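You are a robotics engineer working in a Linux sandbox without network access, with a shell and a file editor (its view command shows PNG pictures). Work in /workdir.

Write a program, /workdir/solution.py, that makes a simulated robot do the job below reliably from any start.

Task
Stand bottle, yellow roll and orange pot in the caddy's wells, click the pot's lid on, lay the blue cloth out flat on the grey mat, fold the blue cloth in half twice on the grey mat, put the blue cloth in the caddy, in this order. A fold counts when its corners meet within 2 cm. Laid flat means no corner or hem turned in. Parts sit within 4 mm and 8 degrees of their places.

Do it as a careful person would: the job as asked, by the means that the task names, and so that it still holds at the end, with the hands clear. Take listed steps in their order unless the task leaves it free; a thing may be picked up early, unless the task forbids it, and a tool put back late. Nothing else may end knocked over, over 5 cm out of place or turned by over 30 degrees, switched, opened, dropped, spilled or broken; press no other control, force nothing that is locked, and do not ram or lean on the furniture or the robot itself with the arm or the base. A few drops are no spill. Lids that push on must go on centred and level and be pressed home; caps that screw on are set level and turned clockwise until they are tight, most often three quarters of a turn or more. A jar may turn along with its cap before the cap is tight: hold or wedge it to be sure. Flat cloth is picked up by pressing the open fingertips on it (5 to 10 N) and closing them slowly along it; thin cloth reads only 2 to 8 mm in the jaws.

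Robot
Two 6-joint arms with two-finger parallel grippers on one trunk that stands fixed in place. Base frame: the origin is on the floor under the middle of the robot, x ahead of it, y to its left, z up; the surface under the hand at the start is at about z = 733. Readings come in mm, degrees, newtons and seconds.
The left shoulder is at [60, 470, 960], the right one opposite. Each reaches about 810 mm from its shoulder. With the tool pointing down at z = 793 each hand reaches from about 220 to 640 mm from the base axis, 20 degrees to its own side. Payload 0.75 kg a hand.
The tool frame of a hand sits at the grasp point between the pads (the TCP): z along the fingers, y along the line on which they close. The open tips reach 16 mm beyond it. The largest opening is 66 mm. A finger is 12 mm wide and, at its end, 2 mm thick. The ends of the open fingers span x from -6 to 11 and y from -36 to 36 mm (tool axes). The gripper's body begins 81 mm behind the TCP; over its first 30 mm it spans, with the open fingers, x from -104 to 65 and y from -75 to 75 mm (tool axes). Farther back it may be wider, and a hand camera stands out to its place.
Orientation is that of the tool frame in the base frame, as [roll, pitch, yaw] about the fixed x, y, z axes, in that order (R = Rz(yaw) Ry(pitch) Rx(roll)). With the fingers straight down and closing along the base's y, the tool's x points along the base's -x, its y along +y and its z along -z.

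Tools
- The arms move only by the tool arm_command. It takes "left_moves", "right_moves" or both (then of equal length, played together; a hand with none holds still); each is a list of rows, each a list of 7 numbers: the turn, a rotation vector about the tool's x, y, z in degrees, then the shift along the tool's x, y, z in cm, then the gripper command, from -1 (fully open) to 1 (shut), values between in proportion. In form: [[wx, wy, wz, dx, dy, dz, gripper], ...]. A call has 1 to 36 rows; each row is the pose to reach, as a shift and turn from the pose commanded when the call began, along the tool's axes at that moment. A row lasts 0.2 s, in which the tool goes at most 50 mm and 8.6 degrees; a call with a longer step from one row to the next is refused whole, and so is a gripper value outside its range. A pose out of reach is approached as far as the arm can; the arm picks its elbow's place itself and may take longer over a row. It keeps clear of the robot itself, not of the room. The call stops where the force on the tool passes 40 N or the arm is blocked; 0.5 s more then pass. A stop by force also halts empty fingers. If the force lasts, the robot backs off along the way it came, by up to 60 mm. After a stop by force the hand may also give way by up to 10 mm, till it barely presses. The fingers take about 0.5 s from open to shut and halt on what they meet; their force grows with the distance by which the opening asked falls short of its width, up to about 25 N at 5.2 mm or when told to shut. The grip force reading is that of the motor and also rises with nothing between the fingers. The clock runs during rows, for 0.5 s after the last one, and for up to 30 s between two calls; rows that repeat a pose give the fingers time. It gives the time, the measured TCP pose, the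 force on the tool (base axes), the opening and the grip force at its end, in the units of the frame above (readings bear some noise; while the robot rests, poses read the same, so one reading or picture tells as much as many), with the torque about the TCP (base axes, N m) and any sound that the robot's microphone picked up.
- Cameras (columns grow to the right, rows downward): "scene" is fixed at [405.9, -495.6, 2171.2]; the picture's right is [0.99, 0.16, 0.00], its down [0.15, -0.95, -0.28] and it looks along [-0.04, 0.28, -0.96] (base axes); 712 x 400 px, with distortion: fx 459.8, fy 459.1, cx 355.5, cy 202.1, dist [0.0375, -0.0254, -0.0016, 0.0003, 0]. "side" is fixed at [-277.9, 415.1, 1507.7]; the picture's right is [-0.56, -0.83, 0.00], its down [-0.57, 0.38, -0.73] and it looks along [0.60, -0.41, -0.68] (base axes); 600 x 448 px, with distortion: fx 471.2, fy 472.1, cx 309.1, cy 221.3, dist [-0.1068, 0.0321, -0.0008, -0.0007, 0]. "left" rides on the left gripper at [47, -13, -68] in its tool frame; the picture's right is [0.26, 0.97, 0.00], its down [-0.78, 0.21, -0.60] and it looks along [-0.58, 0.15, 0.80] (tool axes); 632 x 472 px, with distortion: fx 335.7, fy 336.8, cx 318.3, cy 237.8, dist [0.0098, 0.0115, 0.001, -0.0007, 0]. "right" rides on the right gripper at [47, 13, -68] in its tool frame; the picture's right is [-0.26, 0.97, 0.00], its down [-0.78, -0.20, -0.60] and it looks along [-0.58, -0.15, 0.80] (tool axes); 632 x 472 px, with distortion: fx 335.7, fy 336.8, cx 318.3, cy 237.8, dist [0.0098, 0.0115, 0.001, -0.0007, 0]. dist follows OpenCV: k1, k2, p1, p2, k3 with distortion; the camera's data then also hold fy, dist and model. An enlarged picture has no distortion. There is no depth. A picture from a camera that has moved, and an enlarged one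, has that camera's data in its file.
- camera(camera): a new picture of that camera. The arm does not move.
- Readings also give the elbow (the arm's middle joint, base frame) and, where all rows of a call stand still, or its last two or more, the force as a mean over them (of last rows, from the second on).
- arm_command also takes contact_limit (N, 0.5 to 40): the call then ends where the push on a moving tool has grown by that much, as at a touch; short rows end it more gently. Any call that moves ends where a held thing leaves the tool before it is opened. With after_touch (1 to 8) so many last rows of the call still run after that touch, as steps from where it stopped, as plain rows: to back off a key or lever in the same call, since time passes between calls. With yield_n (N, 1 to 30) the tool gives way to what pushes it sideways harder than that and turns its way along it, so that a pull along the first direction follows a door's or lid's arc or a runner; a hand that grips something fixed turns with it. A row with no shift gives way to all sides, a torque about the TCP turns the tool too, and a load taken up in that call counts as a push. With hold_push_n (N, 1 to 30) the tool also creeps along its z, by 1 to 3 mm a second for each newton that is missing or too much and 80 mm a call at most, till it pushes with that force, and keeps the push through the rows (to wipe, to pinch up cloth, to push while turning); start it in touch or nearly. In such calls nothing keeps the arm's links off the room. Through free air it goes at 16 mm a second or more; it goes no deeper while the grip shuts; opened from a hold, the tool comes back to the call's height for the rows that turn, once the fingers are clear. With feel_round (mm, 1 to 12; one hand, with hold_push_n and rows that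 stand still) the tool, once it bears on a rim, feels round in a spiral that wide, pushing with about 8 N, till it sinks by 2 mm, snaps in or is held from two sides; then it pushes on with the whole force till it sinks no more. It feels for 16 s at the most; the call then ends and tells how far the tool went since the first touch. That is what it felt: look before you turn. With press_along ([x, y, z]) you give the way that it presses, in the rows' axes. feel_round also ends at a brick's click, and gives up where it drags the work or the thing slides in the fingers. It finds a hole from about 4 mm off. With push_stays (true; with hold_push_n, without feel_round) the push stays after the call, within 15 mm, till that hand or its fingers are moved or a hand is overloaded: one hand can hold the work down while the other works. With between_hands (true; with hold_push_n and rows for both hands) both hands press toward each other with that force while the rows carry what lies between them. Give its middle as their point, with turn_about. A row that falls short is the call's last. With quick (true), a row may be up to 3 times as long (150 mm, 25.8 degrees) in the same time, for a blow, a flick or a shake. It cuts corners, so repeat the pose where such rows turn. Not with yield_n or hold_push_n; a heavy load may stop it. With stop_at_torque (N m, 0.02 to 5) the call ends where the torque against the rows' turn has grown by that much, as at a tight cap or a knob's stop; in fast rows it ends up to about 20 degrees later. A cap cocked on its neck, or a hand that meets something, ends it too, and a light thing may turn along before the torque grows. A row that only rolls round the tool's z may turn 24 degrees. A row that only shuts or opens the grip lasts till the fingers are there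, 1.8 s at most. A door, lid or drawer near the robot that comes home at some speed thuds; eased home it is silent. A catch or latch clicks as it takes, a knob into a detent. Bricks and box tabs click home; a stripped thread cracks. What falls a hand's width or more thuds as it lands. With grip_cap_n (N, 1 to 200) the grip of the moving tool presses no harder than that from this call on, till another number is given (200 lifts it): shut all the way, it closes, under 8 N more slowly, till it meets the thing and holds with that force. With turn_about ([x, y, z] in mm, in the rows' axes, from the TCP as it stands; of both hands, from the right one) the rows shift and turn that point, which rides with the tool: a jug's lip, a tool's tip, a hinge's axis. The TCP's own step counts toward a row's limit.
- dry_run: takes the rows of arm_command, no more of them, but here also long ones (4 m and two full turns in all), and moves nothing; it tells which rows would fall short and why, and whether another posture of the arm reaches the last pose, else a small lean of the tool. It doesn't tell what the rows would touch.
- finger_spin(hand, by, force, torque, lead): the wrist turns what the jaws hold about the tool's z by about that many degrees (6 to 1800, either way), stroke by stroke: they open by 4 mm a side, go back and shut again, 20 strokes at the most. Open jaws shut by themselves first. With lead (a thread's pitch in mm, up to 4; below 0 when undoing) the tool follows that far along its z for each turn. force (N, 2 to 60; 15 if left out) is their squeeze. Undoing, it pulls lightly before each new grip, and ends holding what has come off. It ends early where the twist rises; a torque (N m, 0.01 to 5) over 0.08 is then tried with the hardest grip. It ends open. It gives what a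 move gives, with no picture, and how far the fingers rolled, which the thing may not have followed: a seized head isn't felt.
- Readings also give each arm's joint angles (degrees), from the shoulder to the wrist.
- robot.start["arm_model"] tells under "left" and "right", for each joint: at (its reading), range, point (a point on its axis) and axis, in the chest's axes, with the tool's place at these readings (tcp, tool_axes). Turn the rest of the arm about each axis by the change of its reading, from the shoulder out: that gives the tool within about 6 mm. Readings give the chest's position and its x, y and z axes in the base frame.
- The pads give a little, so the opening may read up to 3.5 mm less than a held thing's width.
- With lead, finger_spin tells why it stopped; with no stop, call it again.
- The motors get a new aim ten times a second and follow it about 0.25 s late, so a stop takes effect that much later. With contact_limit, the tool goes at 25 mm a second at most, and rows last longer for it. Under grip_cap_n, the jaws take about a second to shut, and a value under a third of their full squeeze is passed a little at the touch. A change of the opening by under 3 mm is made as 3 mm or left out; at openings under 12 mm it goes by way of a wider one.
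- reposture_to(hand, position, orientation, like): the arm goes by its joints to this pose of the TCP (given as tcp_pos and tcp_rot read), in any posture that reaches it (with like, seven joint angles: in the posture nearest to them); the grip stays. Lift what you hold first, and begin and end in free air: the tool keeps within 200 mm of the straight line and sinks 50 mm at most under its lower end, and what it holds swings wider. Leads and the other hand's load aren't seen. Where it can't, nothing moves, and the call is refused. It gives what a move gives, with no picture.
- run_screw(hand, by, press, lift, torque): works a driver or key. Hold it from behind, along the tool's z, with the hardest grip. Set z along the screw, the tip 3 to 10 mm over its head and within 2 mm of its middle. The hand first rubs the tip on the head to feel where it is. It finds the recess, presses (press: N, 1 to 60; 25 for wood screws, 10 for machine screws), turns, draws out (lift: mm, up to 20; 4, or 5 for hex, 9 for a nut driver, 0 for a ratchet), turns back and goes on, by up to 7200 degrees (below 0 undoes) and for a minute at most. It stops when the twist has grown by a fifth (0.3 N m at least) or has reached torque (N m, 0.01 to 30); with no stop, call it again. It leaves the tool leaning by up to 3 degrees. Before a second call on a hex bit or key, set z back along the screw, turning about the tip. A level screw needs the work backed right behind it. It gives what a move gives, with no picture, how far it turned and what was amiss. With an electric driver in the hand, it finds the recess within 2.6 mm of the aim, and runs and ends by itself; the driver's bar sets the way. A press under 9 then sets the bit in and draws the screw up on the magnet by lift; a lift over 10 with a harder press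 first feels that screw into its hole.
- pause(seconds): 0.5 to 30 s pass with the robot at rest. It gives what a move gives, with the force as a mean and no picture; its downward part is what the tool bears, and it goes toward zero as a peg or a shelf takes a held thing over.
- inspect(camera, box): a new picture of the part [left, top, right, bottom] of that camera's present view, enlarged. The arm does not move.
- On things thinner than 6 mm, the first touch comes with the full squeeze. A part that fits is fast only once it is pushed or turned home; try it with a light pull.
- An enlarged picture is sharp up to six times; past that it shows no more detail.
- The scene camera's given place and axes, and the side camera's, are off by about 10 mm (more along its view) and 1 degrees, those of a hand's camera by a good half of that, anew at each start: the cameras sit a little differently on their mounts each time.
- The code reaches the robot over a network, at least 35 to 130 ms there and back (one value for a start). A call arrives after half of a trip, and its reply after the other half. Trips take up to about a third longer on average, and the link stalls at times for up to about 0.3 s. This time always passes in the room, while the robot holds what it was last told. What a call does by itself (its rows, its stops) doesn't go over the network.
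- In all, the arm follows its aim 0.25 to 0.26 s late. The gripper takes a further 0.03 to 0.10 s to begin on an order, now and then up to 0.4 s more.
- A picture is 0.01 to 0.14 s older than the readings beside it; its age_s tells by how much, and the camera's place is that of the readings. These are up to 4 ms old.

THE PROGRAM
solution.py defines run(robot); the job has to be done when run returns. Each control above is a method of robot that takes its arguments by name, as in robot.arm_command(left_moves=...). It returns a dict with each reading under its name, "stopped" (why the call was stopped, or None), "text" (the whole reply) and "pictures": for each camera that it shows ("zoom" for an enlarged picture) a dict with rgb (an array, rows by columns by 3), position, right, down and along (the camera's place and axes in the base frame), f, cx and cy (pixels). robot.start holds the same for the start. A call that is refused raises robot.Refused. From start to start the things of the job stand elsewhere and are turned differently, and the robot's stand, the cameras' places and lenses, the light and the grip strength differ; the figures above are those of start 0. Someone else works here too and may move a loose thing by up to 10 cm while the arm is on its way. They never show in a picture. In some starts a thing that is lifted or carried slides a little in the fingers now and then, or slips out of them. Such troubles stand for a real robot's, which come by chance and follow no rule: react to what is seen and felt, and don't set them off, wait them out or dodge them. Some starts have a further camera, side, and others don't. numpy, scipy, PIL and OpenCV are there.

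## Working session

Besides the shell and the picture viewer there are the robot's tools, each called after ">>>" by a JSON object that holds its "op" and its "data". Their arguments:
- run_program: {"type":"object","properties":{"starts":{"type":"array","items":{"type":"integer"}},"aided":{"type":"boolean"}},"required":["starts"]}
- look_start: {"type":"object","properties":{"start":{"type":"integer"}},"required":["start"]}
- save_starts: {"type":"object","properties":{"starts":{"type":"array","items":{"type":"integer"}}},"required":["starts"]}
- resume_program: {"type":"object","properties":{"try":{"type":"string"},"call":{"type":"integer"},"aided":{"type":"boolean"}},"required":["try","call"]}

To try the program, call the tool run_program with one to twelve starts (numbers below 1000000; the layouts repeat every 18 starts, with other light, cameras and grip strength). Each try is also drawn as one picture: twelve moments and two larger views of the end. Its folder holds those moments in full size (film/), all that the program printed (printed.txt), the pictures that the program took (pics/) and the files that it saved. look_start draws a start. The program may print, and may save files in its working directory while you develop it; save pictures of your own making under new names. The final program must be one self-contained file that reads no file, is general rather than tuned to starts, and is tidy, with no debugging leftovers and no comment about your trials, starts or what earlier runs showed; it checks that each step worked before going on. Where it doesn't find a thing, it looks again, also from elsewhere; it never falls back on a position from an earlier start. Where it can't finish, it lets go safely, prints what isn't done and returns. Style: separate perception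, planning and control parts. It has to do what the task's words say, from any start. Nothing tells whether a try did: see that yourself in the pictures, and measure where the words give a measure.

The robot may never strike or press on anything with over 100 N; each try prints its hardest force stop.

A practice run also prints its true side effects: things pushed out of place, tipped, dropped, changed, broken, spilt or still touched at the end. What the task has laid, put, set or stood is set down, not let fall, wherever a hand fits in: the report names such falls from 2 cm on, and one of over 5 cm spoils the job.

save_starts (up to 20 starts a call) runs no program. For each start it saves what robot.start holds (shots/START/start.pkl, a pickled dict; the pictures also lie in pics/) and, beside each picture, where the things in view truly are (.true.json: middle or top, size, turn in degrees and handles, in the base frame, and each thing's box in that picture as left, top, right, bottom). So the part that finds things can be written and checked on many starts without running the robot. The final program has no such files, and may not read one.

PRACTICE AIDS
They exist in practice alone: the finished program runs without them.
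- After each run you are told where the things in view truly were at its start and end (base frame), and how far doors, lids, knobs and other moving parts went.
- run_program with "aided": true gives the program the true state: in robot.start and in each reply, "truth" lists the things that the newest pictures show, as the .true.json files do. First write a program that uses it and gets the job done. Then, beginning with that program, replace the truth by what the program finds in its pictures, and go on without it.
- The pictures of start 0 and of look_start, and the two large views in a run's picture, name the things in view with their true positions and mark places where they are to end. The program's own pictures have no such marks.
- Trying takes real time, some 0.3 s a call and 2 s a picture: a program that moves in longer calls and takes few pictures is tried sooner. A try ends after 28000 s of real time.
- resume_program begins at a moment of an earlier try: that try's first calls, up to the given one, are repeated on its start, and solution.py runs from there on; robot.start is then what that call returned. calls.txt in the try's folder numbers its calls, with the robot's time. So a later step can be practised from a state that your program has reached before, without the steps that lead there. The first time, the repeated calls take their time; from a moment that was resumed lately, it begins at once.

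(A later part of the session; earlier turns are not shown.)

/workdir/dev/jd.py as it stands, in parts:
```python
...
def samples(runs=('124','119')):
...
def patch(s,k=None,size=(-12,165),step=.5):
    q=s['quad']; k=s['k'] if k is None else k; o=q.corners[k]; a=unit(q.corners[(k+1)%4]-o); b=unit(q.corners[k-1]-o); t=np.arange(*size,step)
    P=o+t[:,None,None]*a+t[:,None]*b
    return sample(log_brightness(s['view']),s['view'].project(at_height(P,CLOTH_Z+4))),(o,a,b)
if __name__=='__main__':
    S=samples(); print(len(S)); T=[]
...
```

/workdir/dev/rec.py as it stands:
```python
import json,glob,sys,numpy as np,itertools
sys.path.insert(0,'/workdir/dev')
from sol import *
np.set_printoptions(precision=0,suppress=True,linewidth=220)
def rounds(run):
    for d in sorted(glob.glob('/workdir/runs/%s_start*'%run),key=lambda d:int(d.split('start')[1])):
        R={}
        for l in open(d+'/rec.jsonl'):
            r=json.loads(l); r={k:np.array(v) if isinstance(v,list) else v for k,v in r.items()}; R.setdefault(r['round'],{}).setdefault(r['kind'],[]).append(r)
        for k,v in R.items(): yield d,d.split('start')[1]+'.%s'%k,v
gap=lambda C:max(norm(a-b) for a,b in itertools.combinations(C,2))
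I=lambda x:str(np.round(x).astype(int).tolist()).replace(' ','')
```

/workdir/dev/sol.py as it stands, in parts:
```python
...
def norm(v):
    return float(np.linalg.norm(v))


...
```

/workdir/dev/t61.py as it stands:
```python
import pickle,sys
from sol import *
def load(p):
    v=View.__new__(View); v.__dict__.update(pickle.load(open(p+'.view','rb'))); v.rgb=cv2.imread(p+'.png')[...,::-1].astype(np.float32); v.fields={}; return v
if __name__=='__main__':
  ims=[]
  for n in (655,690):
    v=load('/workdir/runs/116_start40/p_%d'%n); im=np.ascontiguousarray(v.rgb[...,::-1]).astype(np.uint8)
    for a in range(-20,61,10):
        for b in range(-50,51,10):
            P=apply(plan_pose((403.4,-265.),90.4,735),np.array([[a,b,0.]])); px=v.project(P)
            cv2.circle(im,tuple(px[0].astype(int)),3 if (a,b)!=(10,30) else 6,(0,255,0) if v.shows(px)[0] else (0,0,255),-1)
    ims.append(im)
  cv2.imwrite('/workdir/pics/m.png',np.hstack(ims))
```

```bash
cd /workdir/dev && python3 jd.py && python3 jd2.py
```

```text
75
72.1f   g  9/  8 span[6,6]    vis 10 T[6,1]    Pu[1,8]    Pv[6,2]    Lu 150 Lv 147 [150,151,148,149] b5 w1 k1 a0.261
67.0f   g 10/ 10 span[5,9]    vis  7 T[7,-2]   Pu[1,1]    Pv[3,-1]   Lu 150 Lv 154 [152,151,149,153] b10 w2 k3 a0.264
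101.0f  g 10/ 10 span[7,10]   vis  5 T[8,4]    Pu[3,2]    Pv[5,-1]   Lu 146 Lv 147 [150,153,147,146] b4 w3 k2 a0.256
93.0s   g 11/  9 span[9,5]    vis  8 T[10,6]   Pu[2,6]    Pv[6,0]    Lu 150 Lv 152 [152,149,150,153] b5 w2 k2 a0.260
74.1f   g 12/ 10 span[11,10]  vis 11 T[12,-2]  Pu[1,1]    Pv[4,-1]   Lu 150 Lv 148 [151,152,145,147] b10 w4 k3 a0.260
93.0f   g 12/ 10 span[9,6]    vis  9 T[10,1]   Pu[2,4]    Pv[5,-2]   Lu 150 Lv 147 [152,150,146,146] b4 w1 k2 a0.256
101.0s  g 13/ 13 span[4,12]   vis  4 T[5,3]    Pu[4,3]    Pv[7,0]    Lu 144 Lv 140 [148,150,147,140] b17 w10 k4 a0.244
64.1f   g 13/  9 span[9,3]    vis 10 T[10,0]   Pu[0,4]    Pv[5,-1]   Lu 150 Lv 149 [150,150,145,147] b3 w3 k2 a0.257
101.1s  g 13/ 13 span[9,11]   vis 10 T[12,2]   Pu[3,5]    Pv[9,0]    Lu 149 Lv 141 [152,151,150,142] b9 w3 k6 a0.254
64.0f   g 13/ 11 span[10,9]   vis  7 T[6,0]    Pu[0,4]    Pv[1,3]    Lu 151 Lv 146 [150,152,146,149] b4 w2 k2 a0.258
98.2s   g 14/ 14 span[14,11]  vis 14 T[12,5]   Pu[0,12]   Pv[8,1]    Lu 154 Lv 154 [153,141,140,155] b15 w7 k5 a0.246
70.1f   g 14/ 14 span[14,3]   vis 15 T[14,2]   Pu[0,6]    Pv[10,1]   Lu 162 Lv 147 [162,151,144,148] b5 w1 k5 a0.265
91.1f   g 14/ 14 span[14,5]   vis 13 T[10,4]   Pu[-2,6]   Pv[7,1]    Lu 151 Lv 149 [149,149,150,149] b4 w2 k1 a0.259
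99.0f   g 15/ 13 span[9,12]   vis 12 T[10,0]   Pu[3,8]    Pv[12,0]   Lu 147 Lv 151 [150,149,148,151] b7 w2 k2 a0.257
95.1f   g 15/ 11 span[11,7]   vis 11 T[12,5]   Pu[0,8]    Pv[4,0]    Lu 148 Lv 149 [149,149,146,149] b4 w2 k1 a0.254
91.0f   g 15/ 15 span[13,15]  vis 20 T[25,-1]  Pu[5,3]    Pv[9,0]    Lu 145 Lv 149 [150,152,143,149] b9 w4 k5 a0.260
72.0f   g 15/ 15 span[7,15]   vis 15 T[10,8]   Pu[2,11]   Pv[11,-1]  Lu 152 Lv 148 [154,150,147,147] b10 w2 k4 a0.257
62.0f   g 15/ 14 span[13,9]   vis 14 T[13,4]   Pu[0,8]    Pv[10,-1]  Lu 150 Lv 149 [151,150,145,148] b7 w2 k4 a0.257
101.1f  g 16/ 13 span[8,15]   vis 15 T[10,15]  Pu[2,10]   Pv[12,0]   Lu 153 Lv 150 [155,153,147,149] b9 w3 k5 a0.259
95.2f   g 16/ 14 span[13,8]   vis  4 T[5,4]    Pu[1,5]    Pv[3,4]    Lu 151 Lv 144 [152,148,148,148] b9 w3 k1 a0.257
97.1f   g 17/ 17 span[15,8]   vis 17 T[15,0]   Pu[1,10]   Pv[8,2]    Lu 153 Lv 147 [154,149,149,149] b7 w2 k1 a0.262
105.1f  g 17/ 16 span[12,13]  vis 19 T[11,-1]  Pu[-1,13]  Pv[13,-1]  Lu 148 Lv 153 [147,149,144,152] b6 w3 k1 a0.261
98.2f   g 17/ 17 span[16,12]  vis 15 T[14,6]   Pu[0,10]   Pv[7,2]    Lu 152 Lv 150 [152,149,147,152] b6 w3 k1 a0.259
95.1s   g 17/ 17 span[10,17]  vis 12 T[10,12]  Pu[1,12]   Pv[6,1]    Lu 149 Lv 158 [149,145,144,160] b12 w5 k5 a0.255
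90.0f   g 17/ 17 span[10,17]  vis 10 T[8,8]    Pu[2,1]    Pv[4,-1]   Lu 147 Lv 147 [149,149,146,146] b2 w2 k1 a0.255
97.1s   g 18/ 18 span[17,7]   vis 20 T[18,0]   Pu[0,10]   Pv[8,1]    Lu 153 Lv 147 [154,146,145,148] b6 w2 k4 a0.256
104.0s  g 18/ 18 span[14,9]   vis 16 T[14,2]   Pu[0,9]    Pv[5,0]    Lu 151 Lv 156 [151,153,151,156] b8 w2 k2 a0.267
104.0f  g 18/ 18 span[15,11]  vis 16 T[15,2]   Pu[1,10]   Pv[7,1]    Lu 151 Lv 149 [152,151,147,150] b6 w1 k2 a0.260
91.0s   g 19/ 19 span[15,19]  vis 20 T[23,1]   Pu[3,3]    Pv[5,1]    Lu 149 Lv 152 [152,146,145,153] b10 w6 k4 a0.263
77.2f   g 20/ 20 span[19,10]  vis 23 T[6,8]    Pu[0,9]    Pv[21,0]   Lu 151 Lv 150 [152,150,147,150] b8 w5 k4 a0.258
73.1f   g 20/ 18 span[18,12]  vis 18 T[16,7]   Pu[-1,11]  Pv[9,0]    Lu 150 Lv 147 [150,148,149,147] b5 w2 k2 a0.255
101.2s  g 20/ 19 span[18,18]  vis 20 T[18,0]   Pu[4,9]    Pv[21,0]   Lu 150 Lv 146 [153,150,151,145] b15 w8 k8 a0.247
98.1s   g 20/ 19 span[18,10]  vis 22 T[18,-1]  Pu[-2,6]   Pv[9,-4]   Lu 149 Lv 146 [147,141,145,142] b17 w8 k4 a0.237
99.0s   g 20/ 19 span[11,16]  vis 18 T[0,11]   Pu[0,13]   Pv[14,0]   Lu 139 Lv 156 [139,148,144,156] b11 w4 k7 a0.257
95.2s   g 21/ 20 span[13,18]  vis 25 T[4,18]   Pu[0,20]   Pv[15,0]   Lu 155 Lv 153 [155,146,141,153] b12 w7 k6 a0.260
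90.0s   g 21/ 21 span[9,21]   vis 11 T[8,11]   Pu[4,3]    Pv[7,0]    Lu 143 Lv 159 [147,150,143,159] b7 w7 k4 a0.257
101.2f  g 21/ 19 span[13,14]  vis 14 T[12,2]   Pu[0,7]    Pv[3,5]    Lu 152 Lv 152 [152,146,143,157] b6 w2 k5 a0.264
98.0s   g 21/ 21 span[16,18]  vis 28 T[17,0]   Pu[1,17]   Pv[19,-3]  Lu 156 Lv 149 [157,146,141,146] b13 w5 k8 a0.252
73.0f   g 22/ 16 span[17,9]   vis 16 T[16,6]   Pu[-1,4]   Pv[2,2]    Lu 156 Lv 151 [156,147,148,153] b12 w3 k3 a0.269
105.1s  g 22/ 22 span[14,18]  vis 25 T[14,0]   Pu[-1,20]  Pv[15,1]   Lu 147 Lv 157 [146,145,144,158] b12 w5 k5 a0.257
91.1s   g 22/ 22 span[23,7]   vis 12 T[4,8]    Pu[-3,8]   Pv[7,0]    Lu 153 Lv 149 [150,148,153,150] b6 w3 k4 a0.260
74.0f   g 22/ 22 span[22,4]   vis 11 T[8,-1]   Pu[0,6]    Pv[9,0]    Lu 153 Lv 149 [154,152,145,150] b10 w2 k2 a0.264
99.1s   g 22/ 22 span[23,9]   vis  2 T[-2,6]   Pu[-1,8]   Pv[1,6]    Lu 163 Lv 143 [163,144,137,149] b13 w7 k9 a0.255
96.0f   g 23/ 23 span[23,13]  vis 14 T[10,-1]  Pu[1,7]    Pv[12,-1]  Lu 154 Lv 154 [155,148,158,153] b8 w8 k3 a0.267
71.1f   g 23/ 22 span[10,19]  vis  6 T[7,0]    Pu[1,2]    Pv[4,1]    Lu 145 Lv 154 [146,147,147,154] b7 w6 k3 a0.255
96.0s   g 23/ 21 span[22,5]   vis  2 T[0,6]    Pu[0,7]    Pv[1,5]    Lu 140 Lv 146 [140,155,151,152] b6 w5 k3 a0.263
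98.1f   g 23/ 22 span[23,16]  vis 26 T[28,12]  Pu[2,18]   Pv[15,1]   Lu 155 Lv 147 [157,148,147,148] b11 w4 k5 a0.258
98.0f   g 24/ 22 span[19,14]  vis 21 T[18,2]   Pu[2,14]   Pv[14,1]   Lu 154 Lv 149 [156,147,146,150] b9 w2 k3 a0.261
67.1f   g 27/ 21 span[19,9]   vis  4 T[2,-4]   Pu[2,0]    Pv[5,-3]   Lu 151 Lv 142 [153,149,130,140] b2 w7 k9 a0.236
90.1f   g 27/ 27 span[13,24]  vis  2 T[4,-6]   Pu[4,-4]   Pv[5,-6]   Lu 143 Lv 159 [147,143,153,154] b10 w7 k3 a0.264
62.1f   g 27/ 24 span[23,12]  vis 24 T[22,0]   Pu[0,12]   Pv[14,1]   Lu 158 Lv 149 [158,157,143,149] b10 w3 k5 a0.267
99.1f   g 28/ 28 span[28,12]  vis 34 T[0,4]    Pu[0,7]    Pv[31,-5]  Lu 160 Lv 151 [160,148,128,146] b5 w6 k13 a0.256
63.0f   g 30/ 30 span[16,29]  vis  2 T[3,3]    Pu[4,5]    Pv[5,3]    Lu 147 Lv 153 [151,140,134,156] b7 w4 k7 a0.247
90.1s   g 31/ 31 span[14,31]  vis  6 T[6,0]    Pu[1,4]    Pv[4,1]    Lu 148 Lv 169 [149,145,152,170] b22 w10 k6 a0.277
96.1f   g 32/ 19 span[15,18]  vis 41 T[40,8]   Pu[0,4]    Pv[2,1]    Lu 131 Lv 153 [131,151,131,154] b14 w4 k1 a0.228
96.1s   g 41/ 40 span[39,22]  vis 31 T[30,10]  Pu[0,3]    Pv[2,2]    Lu 164 Lv 144 [164,137,174,146] b6 w7 k4 a0.282
105.0f  g 62/ 60 span[59,4]   vis 31 T[41,0]   Pu[10,5]   Pv[12,3]   Lu 149 Lv 148 [159,152,128,151] b12 w7 k11 a0.250
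77.1f   g 66/ 64 span[61,7]   vis 35 T[42,0]   Pu[8,7]    Pv[10,5]   Lu 162 Lv 145 [169,151,134,150] b11 w9 k10 a0.256
99.2f   g158/158 span[106,123] vis 16 T[14,0]   Pu[0,7]    Pv[2,5]    Lu 150 Lv 145 [149,151,146,150] b5 w2 k1 a0.259
```

View /workdir/pics/m.png

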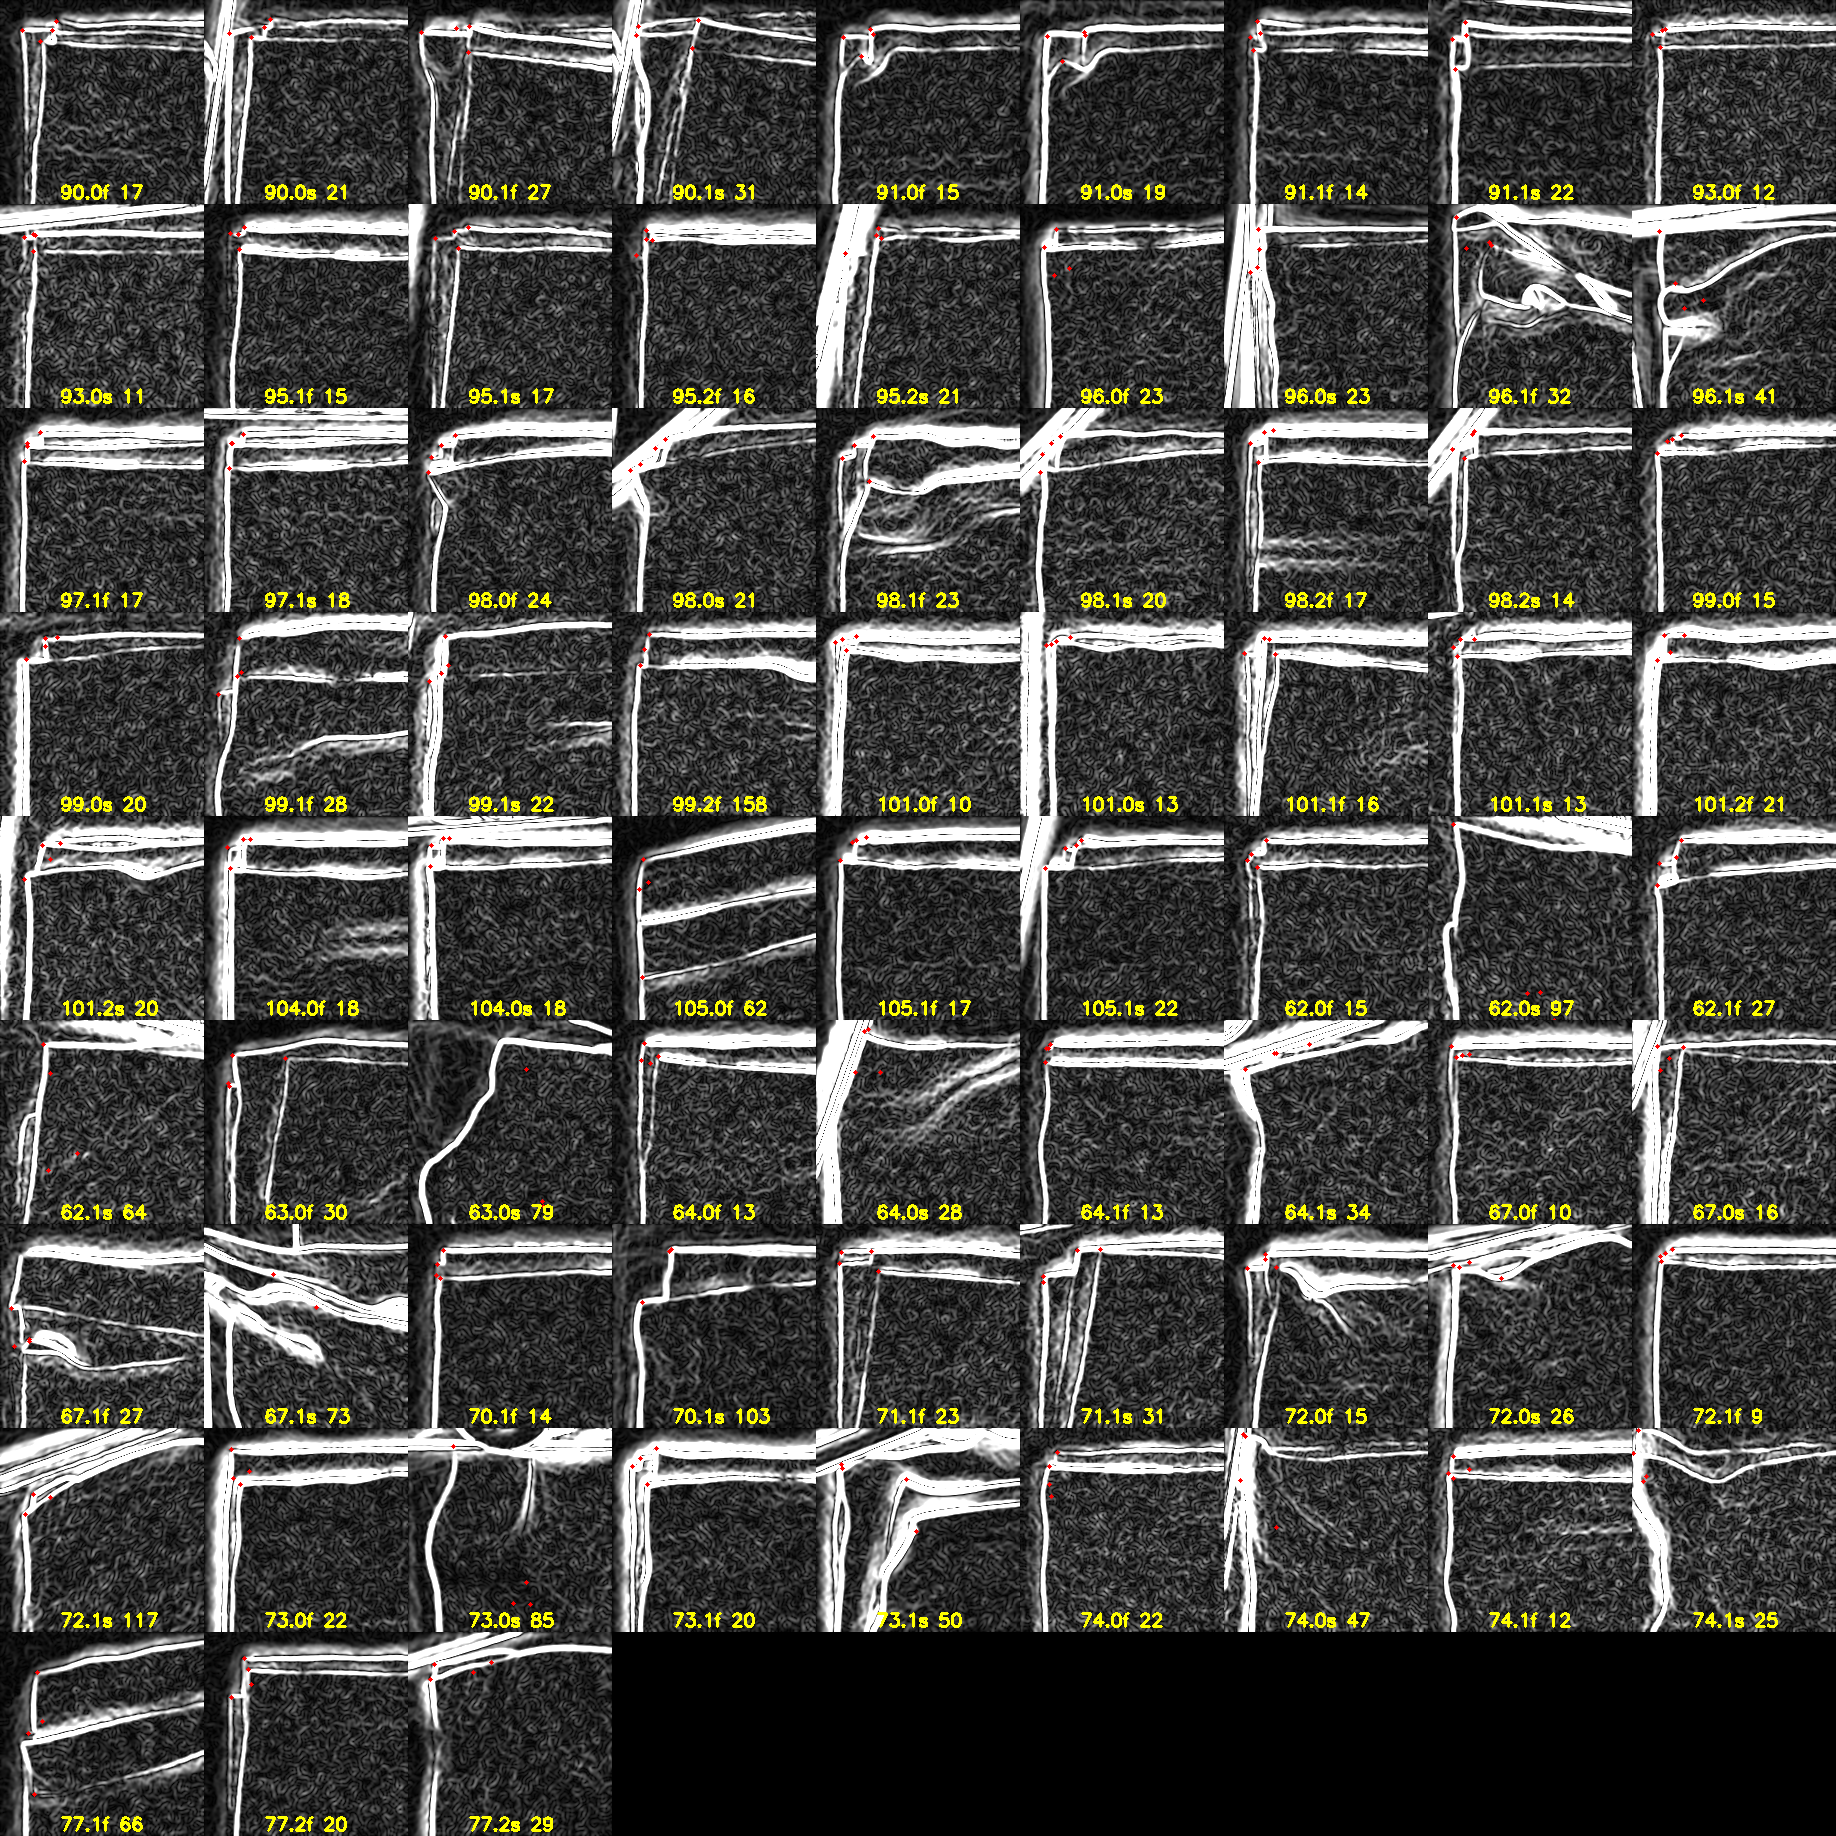

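```bash
cd /workdir && ls runs/124_start90 | grep -v '^a_\|^v_\|^c_\|^w_\|^t_\|^p_'; for f in runs/124_start90/*.txt; do echo $f; wc $f; done; grep -rl "own_corners\|own corners" runs/124_start90 | head; sed -n '/^class Kinematics/,/def slack/p' src/10_geometry.py
```

```text
calls.txt
film
film.png
flat0.pkl
flat1.pkl
folded0.pkl
folded1.pkl
heap0.pkl
heap1.pkl
heap2.pkl
log.txt
pics
printed.txt
rec.jsonl
solution.py
runs/124_start90/calls.txt
 1153  4612 26497 runs/124_start90/calls.txt
runs/124_start90/log.txt
  170  1986 10292 runs/124_start90/log.txt
runs/124_start90/printed.txt
0 0 0 runs/124_start90/printed.txt
runs/124_start90/flat1.pkl
runs/124_start90/folded1.pkl
runs/124_start90/heap0.pkl
runs/124_start90/heap1.pkl
runs/124_start90/solution.py
runs/124_start90/heap2.pkl
runs/124_start90/folded0.pkl
runs/124_start90/flat0.pkl
class Kinematics:
    """One arm's joint chain, with the offsets by which its motors misread it."""

    LEAST_WRIST_BEND = 10.0
    JOINTS = [0, 1, 3, 4, 5, 6]

    def __init__(self, model, chest):
        self.rest = np.array(model["at"], float)[self.JOINTS]
        self.limits = np.array(model["range"], float)[self.JOINTS]
        self.points = apply(chest, model["point"])[self.JOINTS]
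        self.axes = np.array([unit(chest[:3, :3] @ model["axis"][j]) for j in self.JOINTS])
        tool_axes = Rotation.from_matrix(np.array(model["tool_axes"]).T).as_matrix()
        self.tool = chest @ frame(model["tcp"], tool_axes)
        self.shoulder, self.elbow, self.wrist = self.points[[1, 2, 4]]
        self.upper = norm(self.elbow - self.shoulder)
        self.fore = norm(self.wrist - self.elbow)
        self.hand = norm(self.tool[:3, 3] - self.wrist)
        self.rest_angles = self._link_angles(self.tool)
        self.signs = np.array([np.sign(self.axes[0, 2]), 1, 1,
                               np.sign(self.axes[3] @ (self.wrist - self.elbow)), 1,
                               np.sign(self.axes[5] @ self.tool[:3, 2])])
        self.joint_offsets = np.zeros(6)
        self.base_offset = np.zeros(3)

    def forward(self, joints):
        pose = np.eye(4)
        for axis, point, angle in zip(self.axes, self.points, joints - self.rest):
            turn = rotation(axis * angle)
            pose = pose @ frame(point - turn @ point, turn)
        return pose @ self.tool

    def _link_angles(self, pose):
        """Azimuth, shoulder, elbow, forearm roll, wrist bend and tool roll, elbow up."""
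        reach = pose[:3, 3] - self.hand * pose[:3, 2] - self.shoulder
        span = min(norm(reach), self.upper + self.fore - 1e-6)
        azimuth = bearing(reach)
        rise = math.degrees(math.atan2(reach[2], norm(reach[:2])))
        opening = math.degrees(math.acos(np.clip(
            (self.upper ** 2 + span ** 2 - self.fore ** 2) / (2 * self.upper * span), -1, 1)))
        bend = 180 - math.degrees(math.acos(np.clip(
            (self.upper ** 2 + self.fore ** 2 - span ** 2) / (2 * self.upper * self.fore), -1, 1)))
        forearm = rotation(azimuth * UP) @ rotation([0, bend - rise - opening, 0])
        wrist = forearm.T @ pose[:3, :3]
        along = wrist[:, 2]
        roll = math.degrees(math.atan2(along[1], -along[2]))
        pitch = math.degrees(math.acos(np.clip(along[0], -1, 1)))
        if abs(roll) > 110:
            roll, pitch = wrap(roll + 180), -pitch
        rest = (rotation([roll, 0, 0]) @ rotation([0, pitch, 0])).T @ wrist
        spin = math.degrees(math.atan2(rest[2, 1], rest[1, 1]))
        return np.array([azimuth, -rise - opening, bend, roll, pitch, spin])

    def solve(self, pose):
        """Joint angles that truly put the tool at the pose."""
        angles = self._link_angles(shifted(pose, -self.base_offset))
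        return wrap(self.rest + self.signs * (angles - self.rest_angles))

    def shoulder_to_wrist(self, pose):
        return pose[:3, 3] - self.hand * pose[:3, 2] - self.base_offset - self.shoulder

    def slack(self, pose):
```

```bash
cd /workdir/dev && cat > a20.py <<'E'
from rec import *
np.set_printoptions(precision=1)
for run in sys.argv[1:]:
  for d,n,R in rounds(run):
    if 'fold2' in R:
        dr=[r for r in R['drawn'] if r['layers']==2][-1]; d1=[r for r in R['drawn'] if r['layers']==1][-1]
        p=R['pinch'][-1]; ch=R['check'][-1]
        print(n,'gap %.0f'%gap(R['fold2'][-1]['C']),'f1',d1['open'],'got',[q['got'] for q in p['ps']],'chk',ch['open'],'%.2f'%ch['share'],len(R['check']),'drawn',dr['open'],'pair at check %.0f'%np.sort([norm(a-b) for a,b in itertools.combinations(ch['C'],2)])[1],'drawn %.0f'%np.sort([norm(a-b) for a,b in itertools.combinations(dr['C'],2)])[1], 'wad',[r['open'][1] for r in R.get('wad',[])])
E
python3 a20.py 124; grep -n "" ../runs/124_start99/log.txt | tail -32 | cut -c1-260
```

```text
90.0 gap 17 f1 [1.5 1.9] got [1.9, 2.3] chk [1.9 2.3] 0.00 1 drawn [1.9 2.3] pair at check 17 drawn 17 wad [np.float64(3.4)]
90.1 gap 27 f1 [1.9 1.9] got [1.9, 1.9] chk [1.9 1.9] 0.02 1 drawn [1.9 1.9] pair at check 21 drawn 21 wad [np.float64(3.4)]
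91.0 gap 15 f1 [1.1 0.7] got [1.8, 2.5] chk [1.8 2.5] 0.15 2 drawn [1.8 2.5] pair at check 19 drawn 19 wad [np.float64(3.2)]
91.1 gap 14 f1 [1.8 1.8] got [2.2, 1.8] chk [2.2 1.8] 0.00 1 drawn [2.2 1.8] pair at check 13 drawn 13 wad [np.float64(4.0)]
93.0 gap 12 f1 [2.4 1.9] got [2.7, 2.4] chk [2.7 2.4] 0.00 1 drawn [2.7 2.4] pair at check 17 drawn 17 wad [np.float64(2.7)]
95.1 gap 15 f1 [1.4 1.4] got [2.2, 1.6] chk [2.2 1.8] 0.00 1 drawn [2.2 1.6] pair at check 6 drawn 6 wad [np.float64(2.9)]
95.2 gap 16 f1 [1.8 1.9] got [2.2, 1.9] chk [2.2 1.9] 0.00 1 drawn [2.2 1.9] pair at check 18 drawn 18 wad [np.float64(4.2)]
96.0 gap 23 f1 [1.9 1.8] got [1.9, 2.2] chk [1.9 2.2] 0.00 1 drawn [1.9 2.2] pair at check 14 drawn 14 wad [np.float64(2.7)]
96.1 gap 32 f1 [1.9 1.6] got [1.9, 3.0] chk [1.9 3.4] 0.15 1 drawn [1.9 2.9] pair at check 12 drawn 13 wad [np.float64(3.0)]
97.1 gap 17 f1 [1.5 1.9] got [1.9, 2.2] chk [1.9 2.2] 0.00 1 drawn [1.9 2.2] pair at check 9 drawn 9 wad [np.float64(3.0)]
98.0 gap 24 f1 [1.8 1.8] got [2.4, 2.1] chk [2.4 2.4] 0.00 1 drawn [2.4 2.1] pair at check 15 drawn 15 wad [np.float64(3.1)]
98.1 gap 23 f1 [1.8 1.8] got [1.8, 2.8] chk [1.8 2.8] 0.00 1 drawn [1.8 2.8] pair at check 9 drawn 8 wad [np.float64(2.4)]
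98.2 gap 17 f1 [1.8 1.8] got [2.8, 2.4] chk [2.8 2.4] 0.00 1 drawn [2.8 2.4] pair at check 13 drawn 13 wad [np.float64(2.8)]
99.0 gap 15 f1 [1.8 1.8] got [2.1, 2.4] chk [2.1 2.4] 0.04 1 drawn [2.1 2.4] pair at check 7 drawn 9 wad [np.float64(3.3)]
99.1 gap 28 f1 [1.8 1.2] got [2.1, 2.1] chk [2.1 4.2] 0.00 1 drawn [2.1 2.1] pair at check 18 drawn 18 wad [np.float64(3.0)]
99.2 gap 158 f1 [1.8 1.8] got [1.8, 2.7] chk [1.8 2.7] 0.00 2 drawn [1.8 2.7] pair at check 10 drawn 18 wad []
101.0 gap 10 f1 [1.5 1.9] got [2.6, 2.6] chk [2.6 2.6] 0.19 3 drawn [2.6 2.6] pair at check 10 drawn 9 wad [np.float64(4.4)]
101.1 gap 16 f1 [1.5 1.5] got [2.2, 1.5] chk [2.2 1.5] 0.01 1 drawn [2.2 1.5] pair at check 13 drawn 14 wad [np.float64(3.3)]
101.2 gap 21 f1 [1.9 1.5] got [2.2, 1.5] chk [2.2 1.5] 0.00 2 drawn [2.2 1.5] pair at check 17 drawn 18 wad [np.float64(3.7)]
104.0 gap 18 f1 [1.8 1.8] got [2.2, 2.2] chk [2.2 8.4] 0.00 1 drawn [2.2 2.2] pair at check 13 drawn 13 wad [np.float64(3.6)]
105.0 gap 62 f1 [1.4 1.8] got [2.2, 2.2] chk [2.2 2.2] 0.00 1 drawn [2.2 2.2] pair at check 7 drawn 7 wad []
105.1 gap 17 f1 [1.8 1.4] got [1.8, 2.5] chk [1.8 2.9] 0.04 1 drawn [1.8 2.5] pair at check 16 drawn 11 wad [np.float64(3.2)]
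135:     .pinch l y-88 l4 -> 1.8 r y91 l4 -> 1.5
136:LOOK 960 0.98 spread 0.99 diam 413 len [292. 294. 288. 292.] skew 2 blunt [3.  2.3 1.2 4.4] wav 4.7 c [-15.  28.]
137:saved flat2 at call 960 real 2484
138:     .pinch l y-90 l0 -> 1.8 r y89 l4 -> 1.8
139:LOOK 970 0.73 spread 0.37 diam 312 len [106. 289. 107. 292.] skew 4 blunt [1.8 2.3 1.4 0. ] wav 3.4 c [-66.  19.] gaps [247. 380. 287. 279. 372. 248.] [[457, 195, 741], [256, 185, 885], [256, -93, 883], [456, -91, 737]]
140:     aim [[-0.0, -7.0], [-4.0, -3.0]]
141:     ._follow 973 [[3.0, 2.0], [15.0, -4.5]] [0. 0.]
142:     ._follow 976 [[7.25, 5.25], [23.5, -7.0]] [0. 0.]
143:     ._follow 980 [[2.0, 8.0], [12.0, -7.5]] [9.2 9.2]
144:     ._follow 983 [[5.0, 4.5], [23.75, -10.0]] [9.2 9.2]
145:     ._follow 987 [[11.5, 16.5], [16.5, -12.0]] [17.9 17.9]
146:     ._follow 990 [[3.5, 7.5], [27.5, -12.0]] [17.9 17.9]
147:     ._follow 994 [[16.5, 15.5], [-4.0, -12.0]] [27.1 27.1]
148:     ._follow 997 [[0.0, 0.5], [4.0, -2.0]] [27.1 27.1]
149:LOOK 1020 0.48 spread 0.47 diam 323 len [127. 281. 137. 298.] skew 8 blunt [ 2.2  1.7 -2.7  2. ] wav 9.8 c [ 2. 89.] gaps [ 10. 287. 280. 277. 270.   7.] [[506, 275, 736], [510, 266, 733], [568, -4, 734], [567, 2, 735]]
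150:RESULT fold1 10 judged False
151:   [text] 1029 ['right hand out of reach, approached as far as the arm can: row 10 (row 10: joint 2 at its end (1 is at the shoulder); short by 3.0 mm and 3.0 degrees)']
152:LOOK 1035 0.48 spread 0.47 diam 323 len [286. 141. 296. 140.] skew 6 blunt [ 1.6  3.  12.2 -1.4] wav 11.5 c [ -7. -35.] gaps [  8. 297. 290. 292. 285.   8.] [[328, 87, 738], [332, 80, 739], [621, 36, 734], [614, 39, 735]]
153:RESULT turned 8 judged False
154:     .cloth_share 1.00
155:     .cloth_share 0.00
156:     .pinch l y81 l-8 -> 1.8 r y81 l24 -> 2.7
157:LOOK 1067 0.34 spread 0.19 diam 175 len [113. 127. 134. 137.] skew 11 blunt [-0.  13.6  2.7  0.8] wav 9.0 c [-72. -24.] gaps [ 18. 249. 243. 232. 226.   7.] [[267, 85, 877], [282, 89, 868], [469, 58, 734], [462, 60, 735]]
158:     aim [[0.0, 0.0], [0.0, 0.0]]
159:     ._follow 1070 [[-8.5, -6.5], [7.0, -6.0]] [0. 0.]
160:     ._follow 1073 [[2.5, 0.0], [3.0, 20.5]] [0. 0.]
161:     ._follow 1077 [[0.5, -1.5], [0.0, -2.0]] [1.6 1.6]
162:     ._follow 1080 [[3.0, 0.0], [3.0, 2.5]] [1.6 1.6]
163:LOOK 1098 0.27 spread 0.26 diam 206 len [146. 150. 149. 151.] skew 1 blunt [2.8 3.4 5.2 2.2] wav 2.0 c [-80. -44.] gaps [151.  17.   9. 158. 155.   8.] [[459, 51, 738], [352, -55, 737], [474, 45, 734], [467, 48, 735]]
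164:RESULT fold2 158 judged True
165:1101 The caddy is packed
166:END 1101 2896
```

```bash
cd /workdir/dev && cat > jd3.py <<'E'
from jd import *
def kernels():
    y,x=np.mgrid[-30:31,-30:31].astype(float); K=[]
    for a in (-14,-7,0,7,14):
        c,s=np.cos(np.radians(a)),np.sin(np.radians(a)); across=y*c+x*s; along=x*c-y*s
        k=across*np.exp(-across**2/2/1.6**2-along**2/2/9**2); K.append((k/np.abs(k).sum()).astype(np.float32))
    return K
K=kernels()
def edges(im):
    im=im.astype(np.float32); out=[]
    for tr in (0,1):
        g=np.max([np.abs(cv2.filter2D(im,-1,k.T if tr else k)) for k in K],0); out.append(g/np.median(g[120:280,120:280]))
    return out
if __name__=='__main__':
    S=[s for s in samples() if s['run']=='124' or s['name'][-1]=='f']; T=[]
    for s in S:
        im,(o,a,b)=patch(s,size=(-12,160)); gu,gv=edges(im)
        im=np.clip(np.dstack([gv,np.maximum(gu,gv),gu])*40,0,255).astype(np.uint8)
        im=cv2.resize(im,(200,200),interpolation=cv2.INTER_AREA)
        cv2.putText(im,'%s %.0f'%(s['name'],s['gap']),(60,198),0,.6,(0,0,255),2); T.append(im)
    k=9; T+=[0*T[0]]*(-len(T)%k); cv2.imwrite('/workdir/pics/m.png',np.vstack([np.hstack(T[i:i+k]) for i in range(0,len(T),k)]))
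E
python3 jd3.py; grep -n "def log_brightness" -A8 ../src/*.py; grep -n "def plan_image" -A10 ../src/*.py;  grep -n "def sample" -A8 ../src/*.py
```

```text
../src/20_views.py:173:def log_brightness(view):
../src/20_views.py-174-    return np.log(view.rgb.mean(2) + 4.0)
../src/20_views.py-175-
../src/20_views.py-176-
../src/20_views.py:80:def plan_image(view, field, low, high, step, z, unseen=0.0):
../src/20_views.py-81-    """The field as it shows on a level plane, and the points of the plan that it is taken at."""
../src/20_views.py-82-    grid = plan_grid(low, high, step)
../src/20_views.py-83-    pixels = view.project(at_height(grid, z))
../src/20_views.py-84-    return np.where(view.shows(pixels), sample(field, pixels), unseen).astype(np.float32), grid
../src/20_views.py-85-
../src/20_views.py-86-
../src/20_views.py-87-class Outline:
../src/20_views.py-88-    """Model points on edges, each with the edge's direction and a step towards its outer side."""
../src/20_views.py-89-
../src/20_views.py-90-    def __init__(self, points, along, outward):
../src/20_views.py:73:def sample(image, pixels, order=1):
../src/20_views.py-74-    pixels = np.asarray(pixels, float)
../src/20_views.py-75-    rows, columns = np.atleast_1d(pixels[..., 1]), np.atleast_1d(pixels[..., 0])
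../src/20_views.py-76-    values = ndimage.map_coordinates(image, [rows, columns], order=order, mode="nearest")
../src/20_views.py-77-    return values.reshape(pixels.shape[:-1])
../src/20_views.py-78-
../src/20_views.py-79-
../src/20_views.py-80-def plan_image(view, field, low, high, step, z, unseen=0.0):
../src/20_views.py-81-    """The field as it shows on a level plane, and the points of the plan that it is taken at."""
```

View /workdir/pics/m.png

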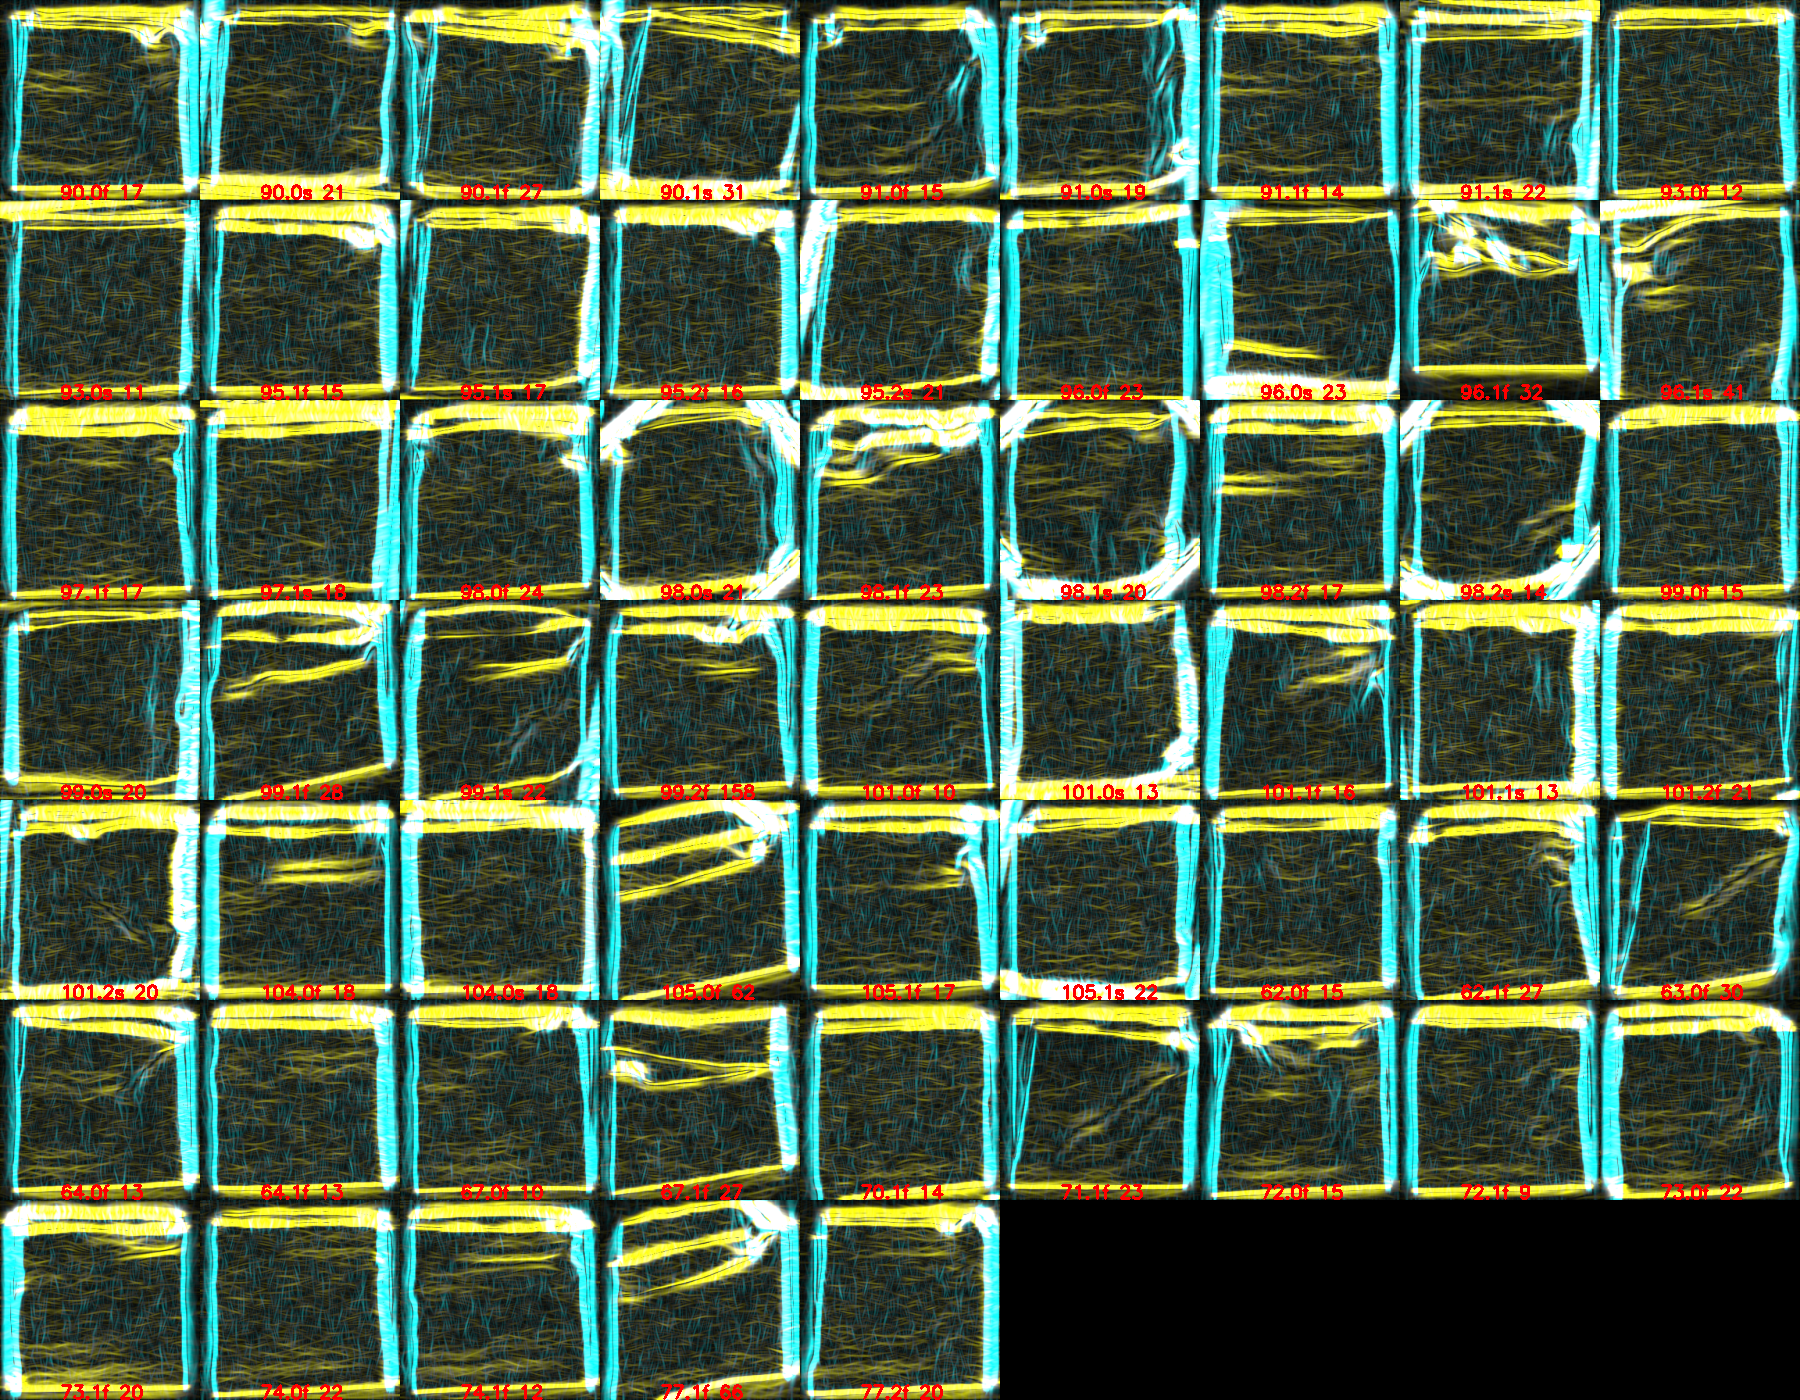

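```bash
cd /workdir/runs/124_start99 && sed -n '1060,1085p' calls.txt; ls c_10[6-8]* v_106* w_10[6-9]* pics | head -40; python3 - <<'E'
import json
for l in open('rec.jsonl'):
    r=json.loads(l)
    if r['round']==2 and r['n']>1035: print(r['kind'],r['n'],r.get('C'),r.get('open'),r.get('tips'))
E
```

```text
1060 1570.1 s arm_command
1061 1573.2 s arm_command
1062 1574.7 s arm_command
1063 1574.8 s camera
1064 1574.9 s camera
1065 1576.5 s arm_command
1066 1579.1 s arm_command
1067 1579.2 s inspect
1068 1582.8 s arm_command
1069 1582.8 s camera
1070 1582.9 s camera
1071 1584.5 s arm_command
1072 1584.6 s camera
1073 1584.7 s camera
1074 1587.8 s arm_command
1075 1590.2 s arm_command
1076 1590.2 s camera
1077 1590.4 s camera
1078 1591.8 s arm_command
1079 1591.9 s camera
1080 1592.0 s camera
1081 1592.2 s inspect
1082 1594.7 s arm_command
1083 1594.7 s camera
1084 1600.5 s arm_command
1085 1603.7 s arm_command
c_1069.png
c_1069.view
c_1070.png
c_1070.view
c_1072.png
c_1072.view
c_1073.png
c_1073.view
c_1076.png
c_1076.view
c_1077.png
c_1077.view
c_1079.png
c_1079.view
c_1080.png
c_1080.view
v_1067.png
v_1067.view
w_1081.png
w_1081.view

pics:
000_left.json
000_left.png
000_right.json
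000_right.png
000_scene.json
000_scene.png
000_side.json
000_side.png
002_scene.json
002_scene.png
004_left.json
004_left.png
007_left.json
007_left.png
009_left.json
009_left.png
012_left.json
012_left.png
check 1044 [[333.5, 80.3, 734.0], [369.5, 71.3, 776.0], [617.5, 37.5, 734.0], [610.5, 39.4, 735.0]] [2.1, 2.7] [[368.1, 60.6, 763.8], [328.1, -37.9, 741.0]]
check 1064 [[369.5, 66.3, 765.0], [374.5, 75.3, 763.0], [613.5, 41.4, 734.0], [607.5, 44.4, 735.0]] [1.8, 2.7] [[366.3, 58.0, 762.2], [328.0, -38.5, 741.4]]
pinch 1065 None None None
drawn 1067 [[267.5, 85.3, 877.0], [282.5, 89.3, 868.0], [469.5, 58.4, 734.0], [462.5, 60.4, 735.0]] [1.8, 2.7] [[264.8, 76.5, 874.4], [249.9, -30.4, 876.2]]
held 1081 [[451.5, 51.4, 747.0], [359.6, -50.7, 738.0], [477.5, 53.4, 734.0], [470.5, 56.4, 734.0]] None [[448.4, 44.3, 744.3], [437.7, -57.1, 749.4]]
released 1083 [[462.5, 53.4, 738.0], [357.6, -51.7, 737.0], [479.5, 49.4, 734.0], [472.5, 52.4, 735.0]] [39.6, 40.2] [[470.6, 42.9, 783.5], [456.4, -62.5, 784.9]]
fold2 1098 [[459.5, 51.4, 738.0], [352.6, -55.7, 737.0], [474.5, 45.4, 734.0], [467.5, 48.4, 735.0]] None None
```

```bash
cd /workdir/dev && cat > a21.py <<'E'
from rec import *
T=[]
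for d,n,R in rounds('124'):
    if 'fold2' in R and n in sys.argv[1:]:
        dr=[r for r in R['drawn'] if r['layers']==2][-1]; ch=R['check'][-1]; h=R['held'][-1]; row=[]
        for f in (ch['view'],'c_%03d'%(dr['n']+2),'v_%03d'%dr['n'],'c_%03d'%(h['n']-2)):
            im=cv2.imread(d+'/'+f+'.png'); im=cv2.resize((255*(im/255.)**.7).astype(np.uint8),(480,360),interpolation=cv2.INTER_AREA); cv2.putText(im,n+f,(5,350),0,.7,(0,0,255),2); row.append(im)
        T.append(np.hstack(row))
cv2.imwrite('/workdir/pics/m.png',np.vstack(T))
E
python3 a21.py 99.2 99.0 91.0 101.0
```

```text
[ WARN:0@0.229] global loadsave.cpp:275 findDecoder imread_('/workdir/runs/124_start91/p_558.png'): can't open/read file: check file path/integrity
Traceback (most recent call last):
  File "/workdir/dev/a21.py", line 7, in <module>
    im=cv2.imread(d+'/'+f+'.png'); im=cv2.resize((255*(im/255.)**.7).astype(np.uint8),(480,360),interpolation=cv2.INTER_AREA); cv2.putText(im,n+f,(5,350),0,.7,(0,0,255),2); row.append(im)
                                                       ~~^~~~~
TypeError: unsupported operand type(s) for /: 'NoneType' and 'float'
```

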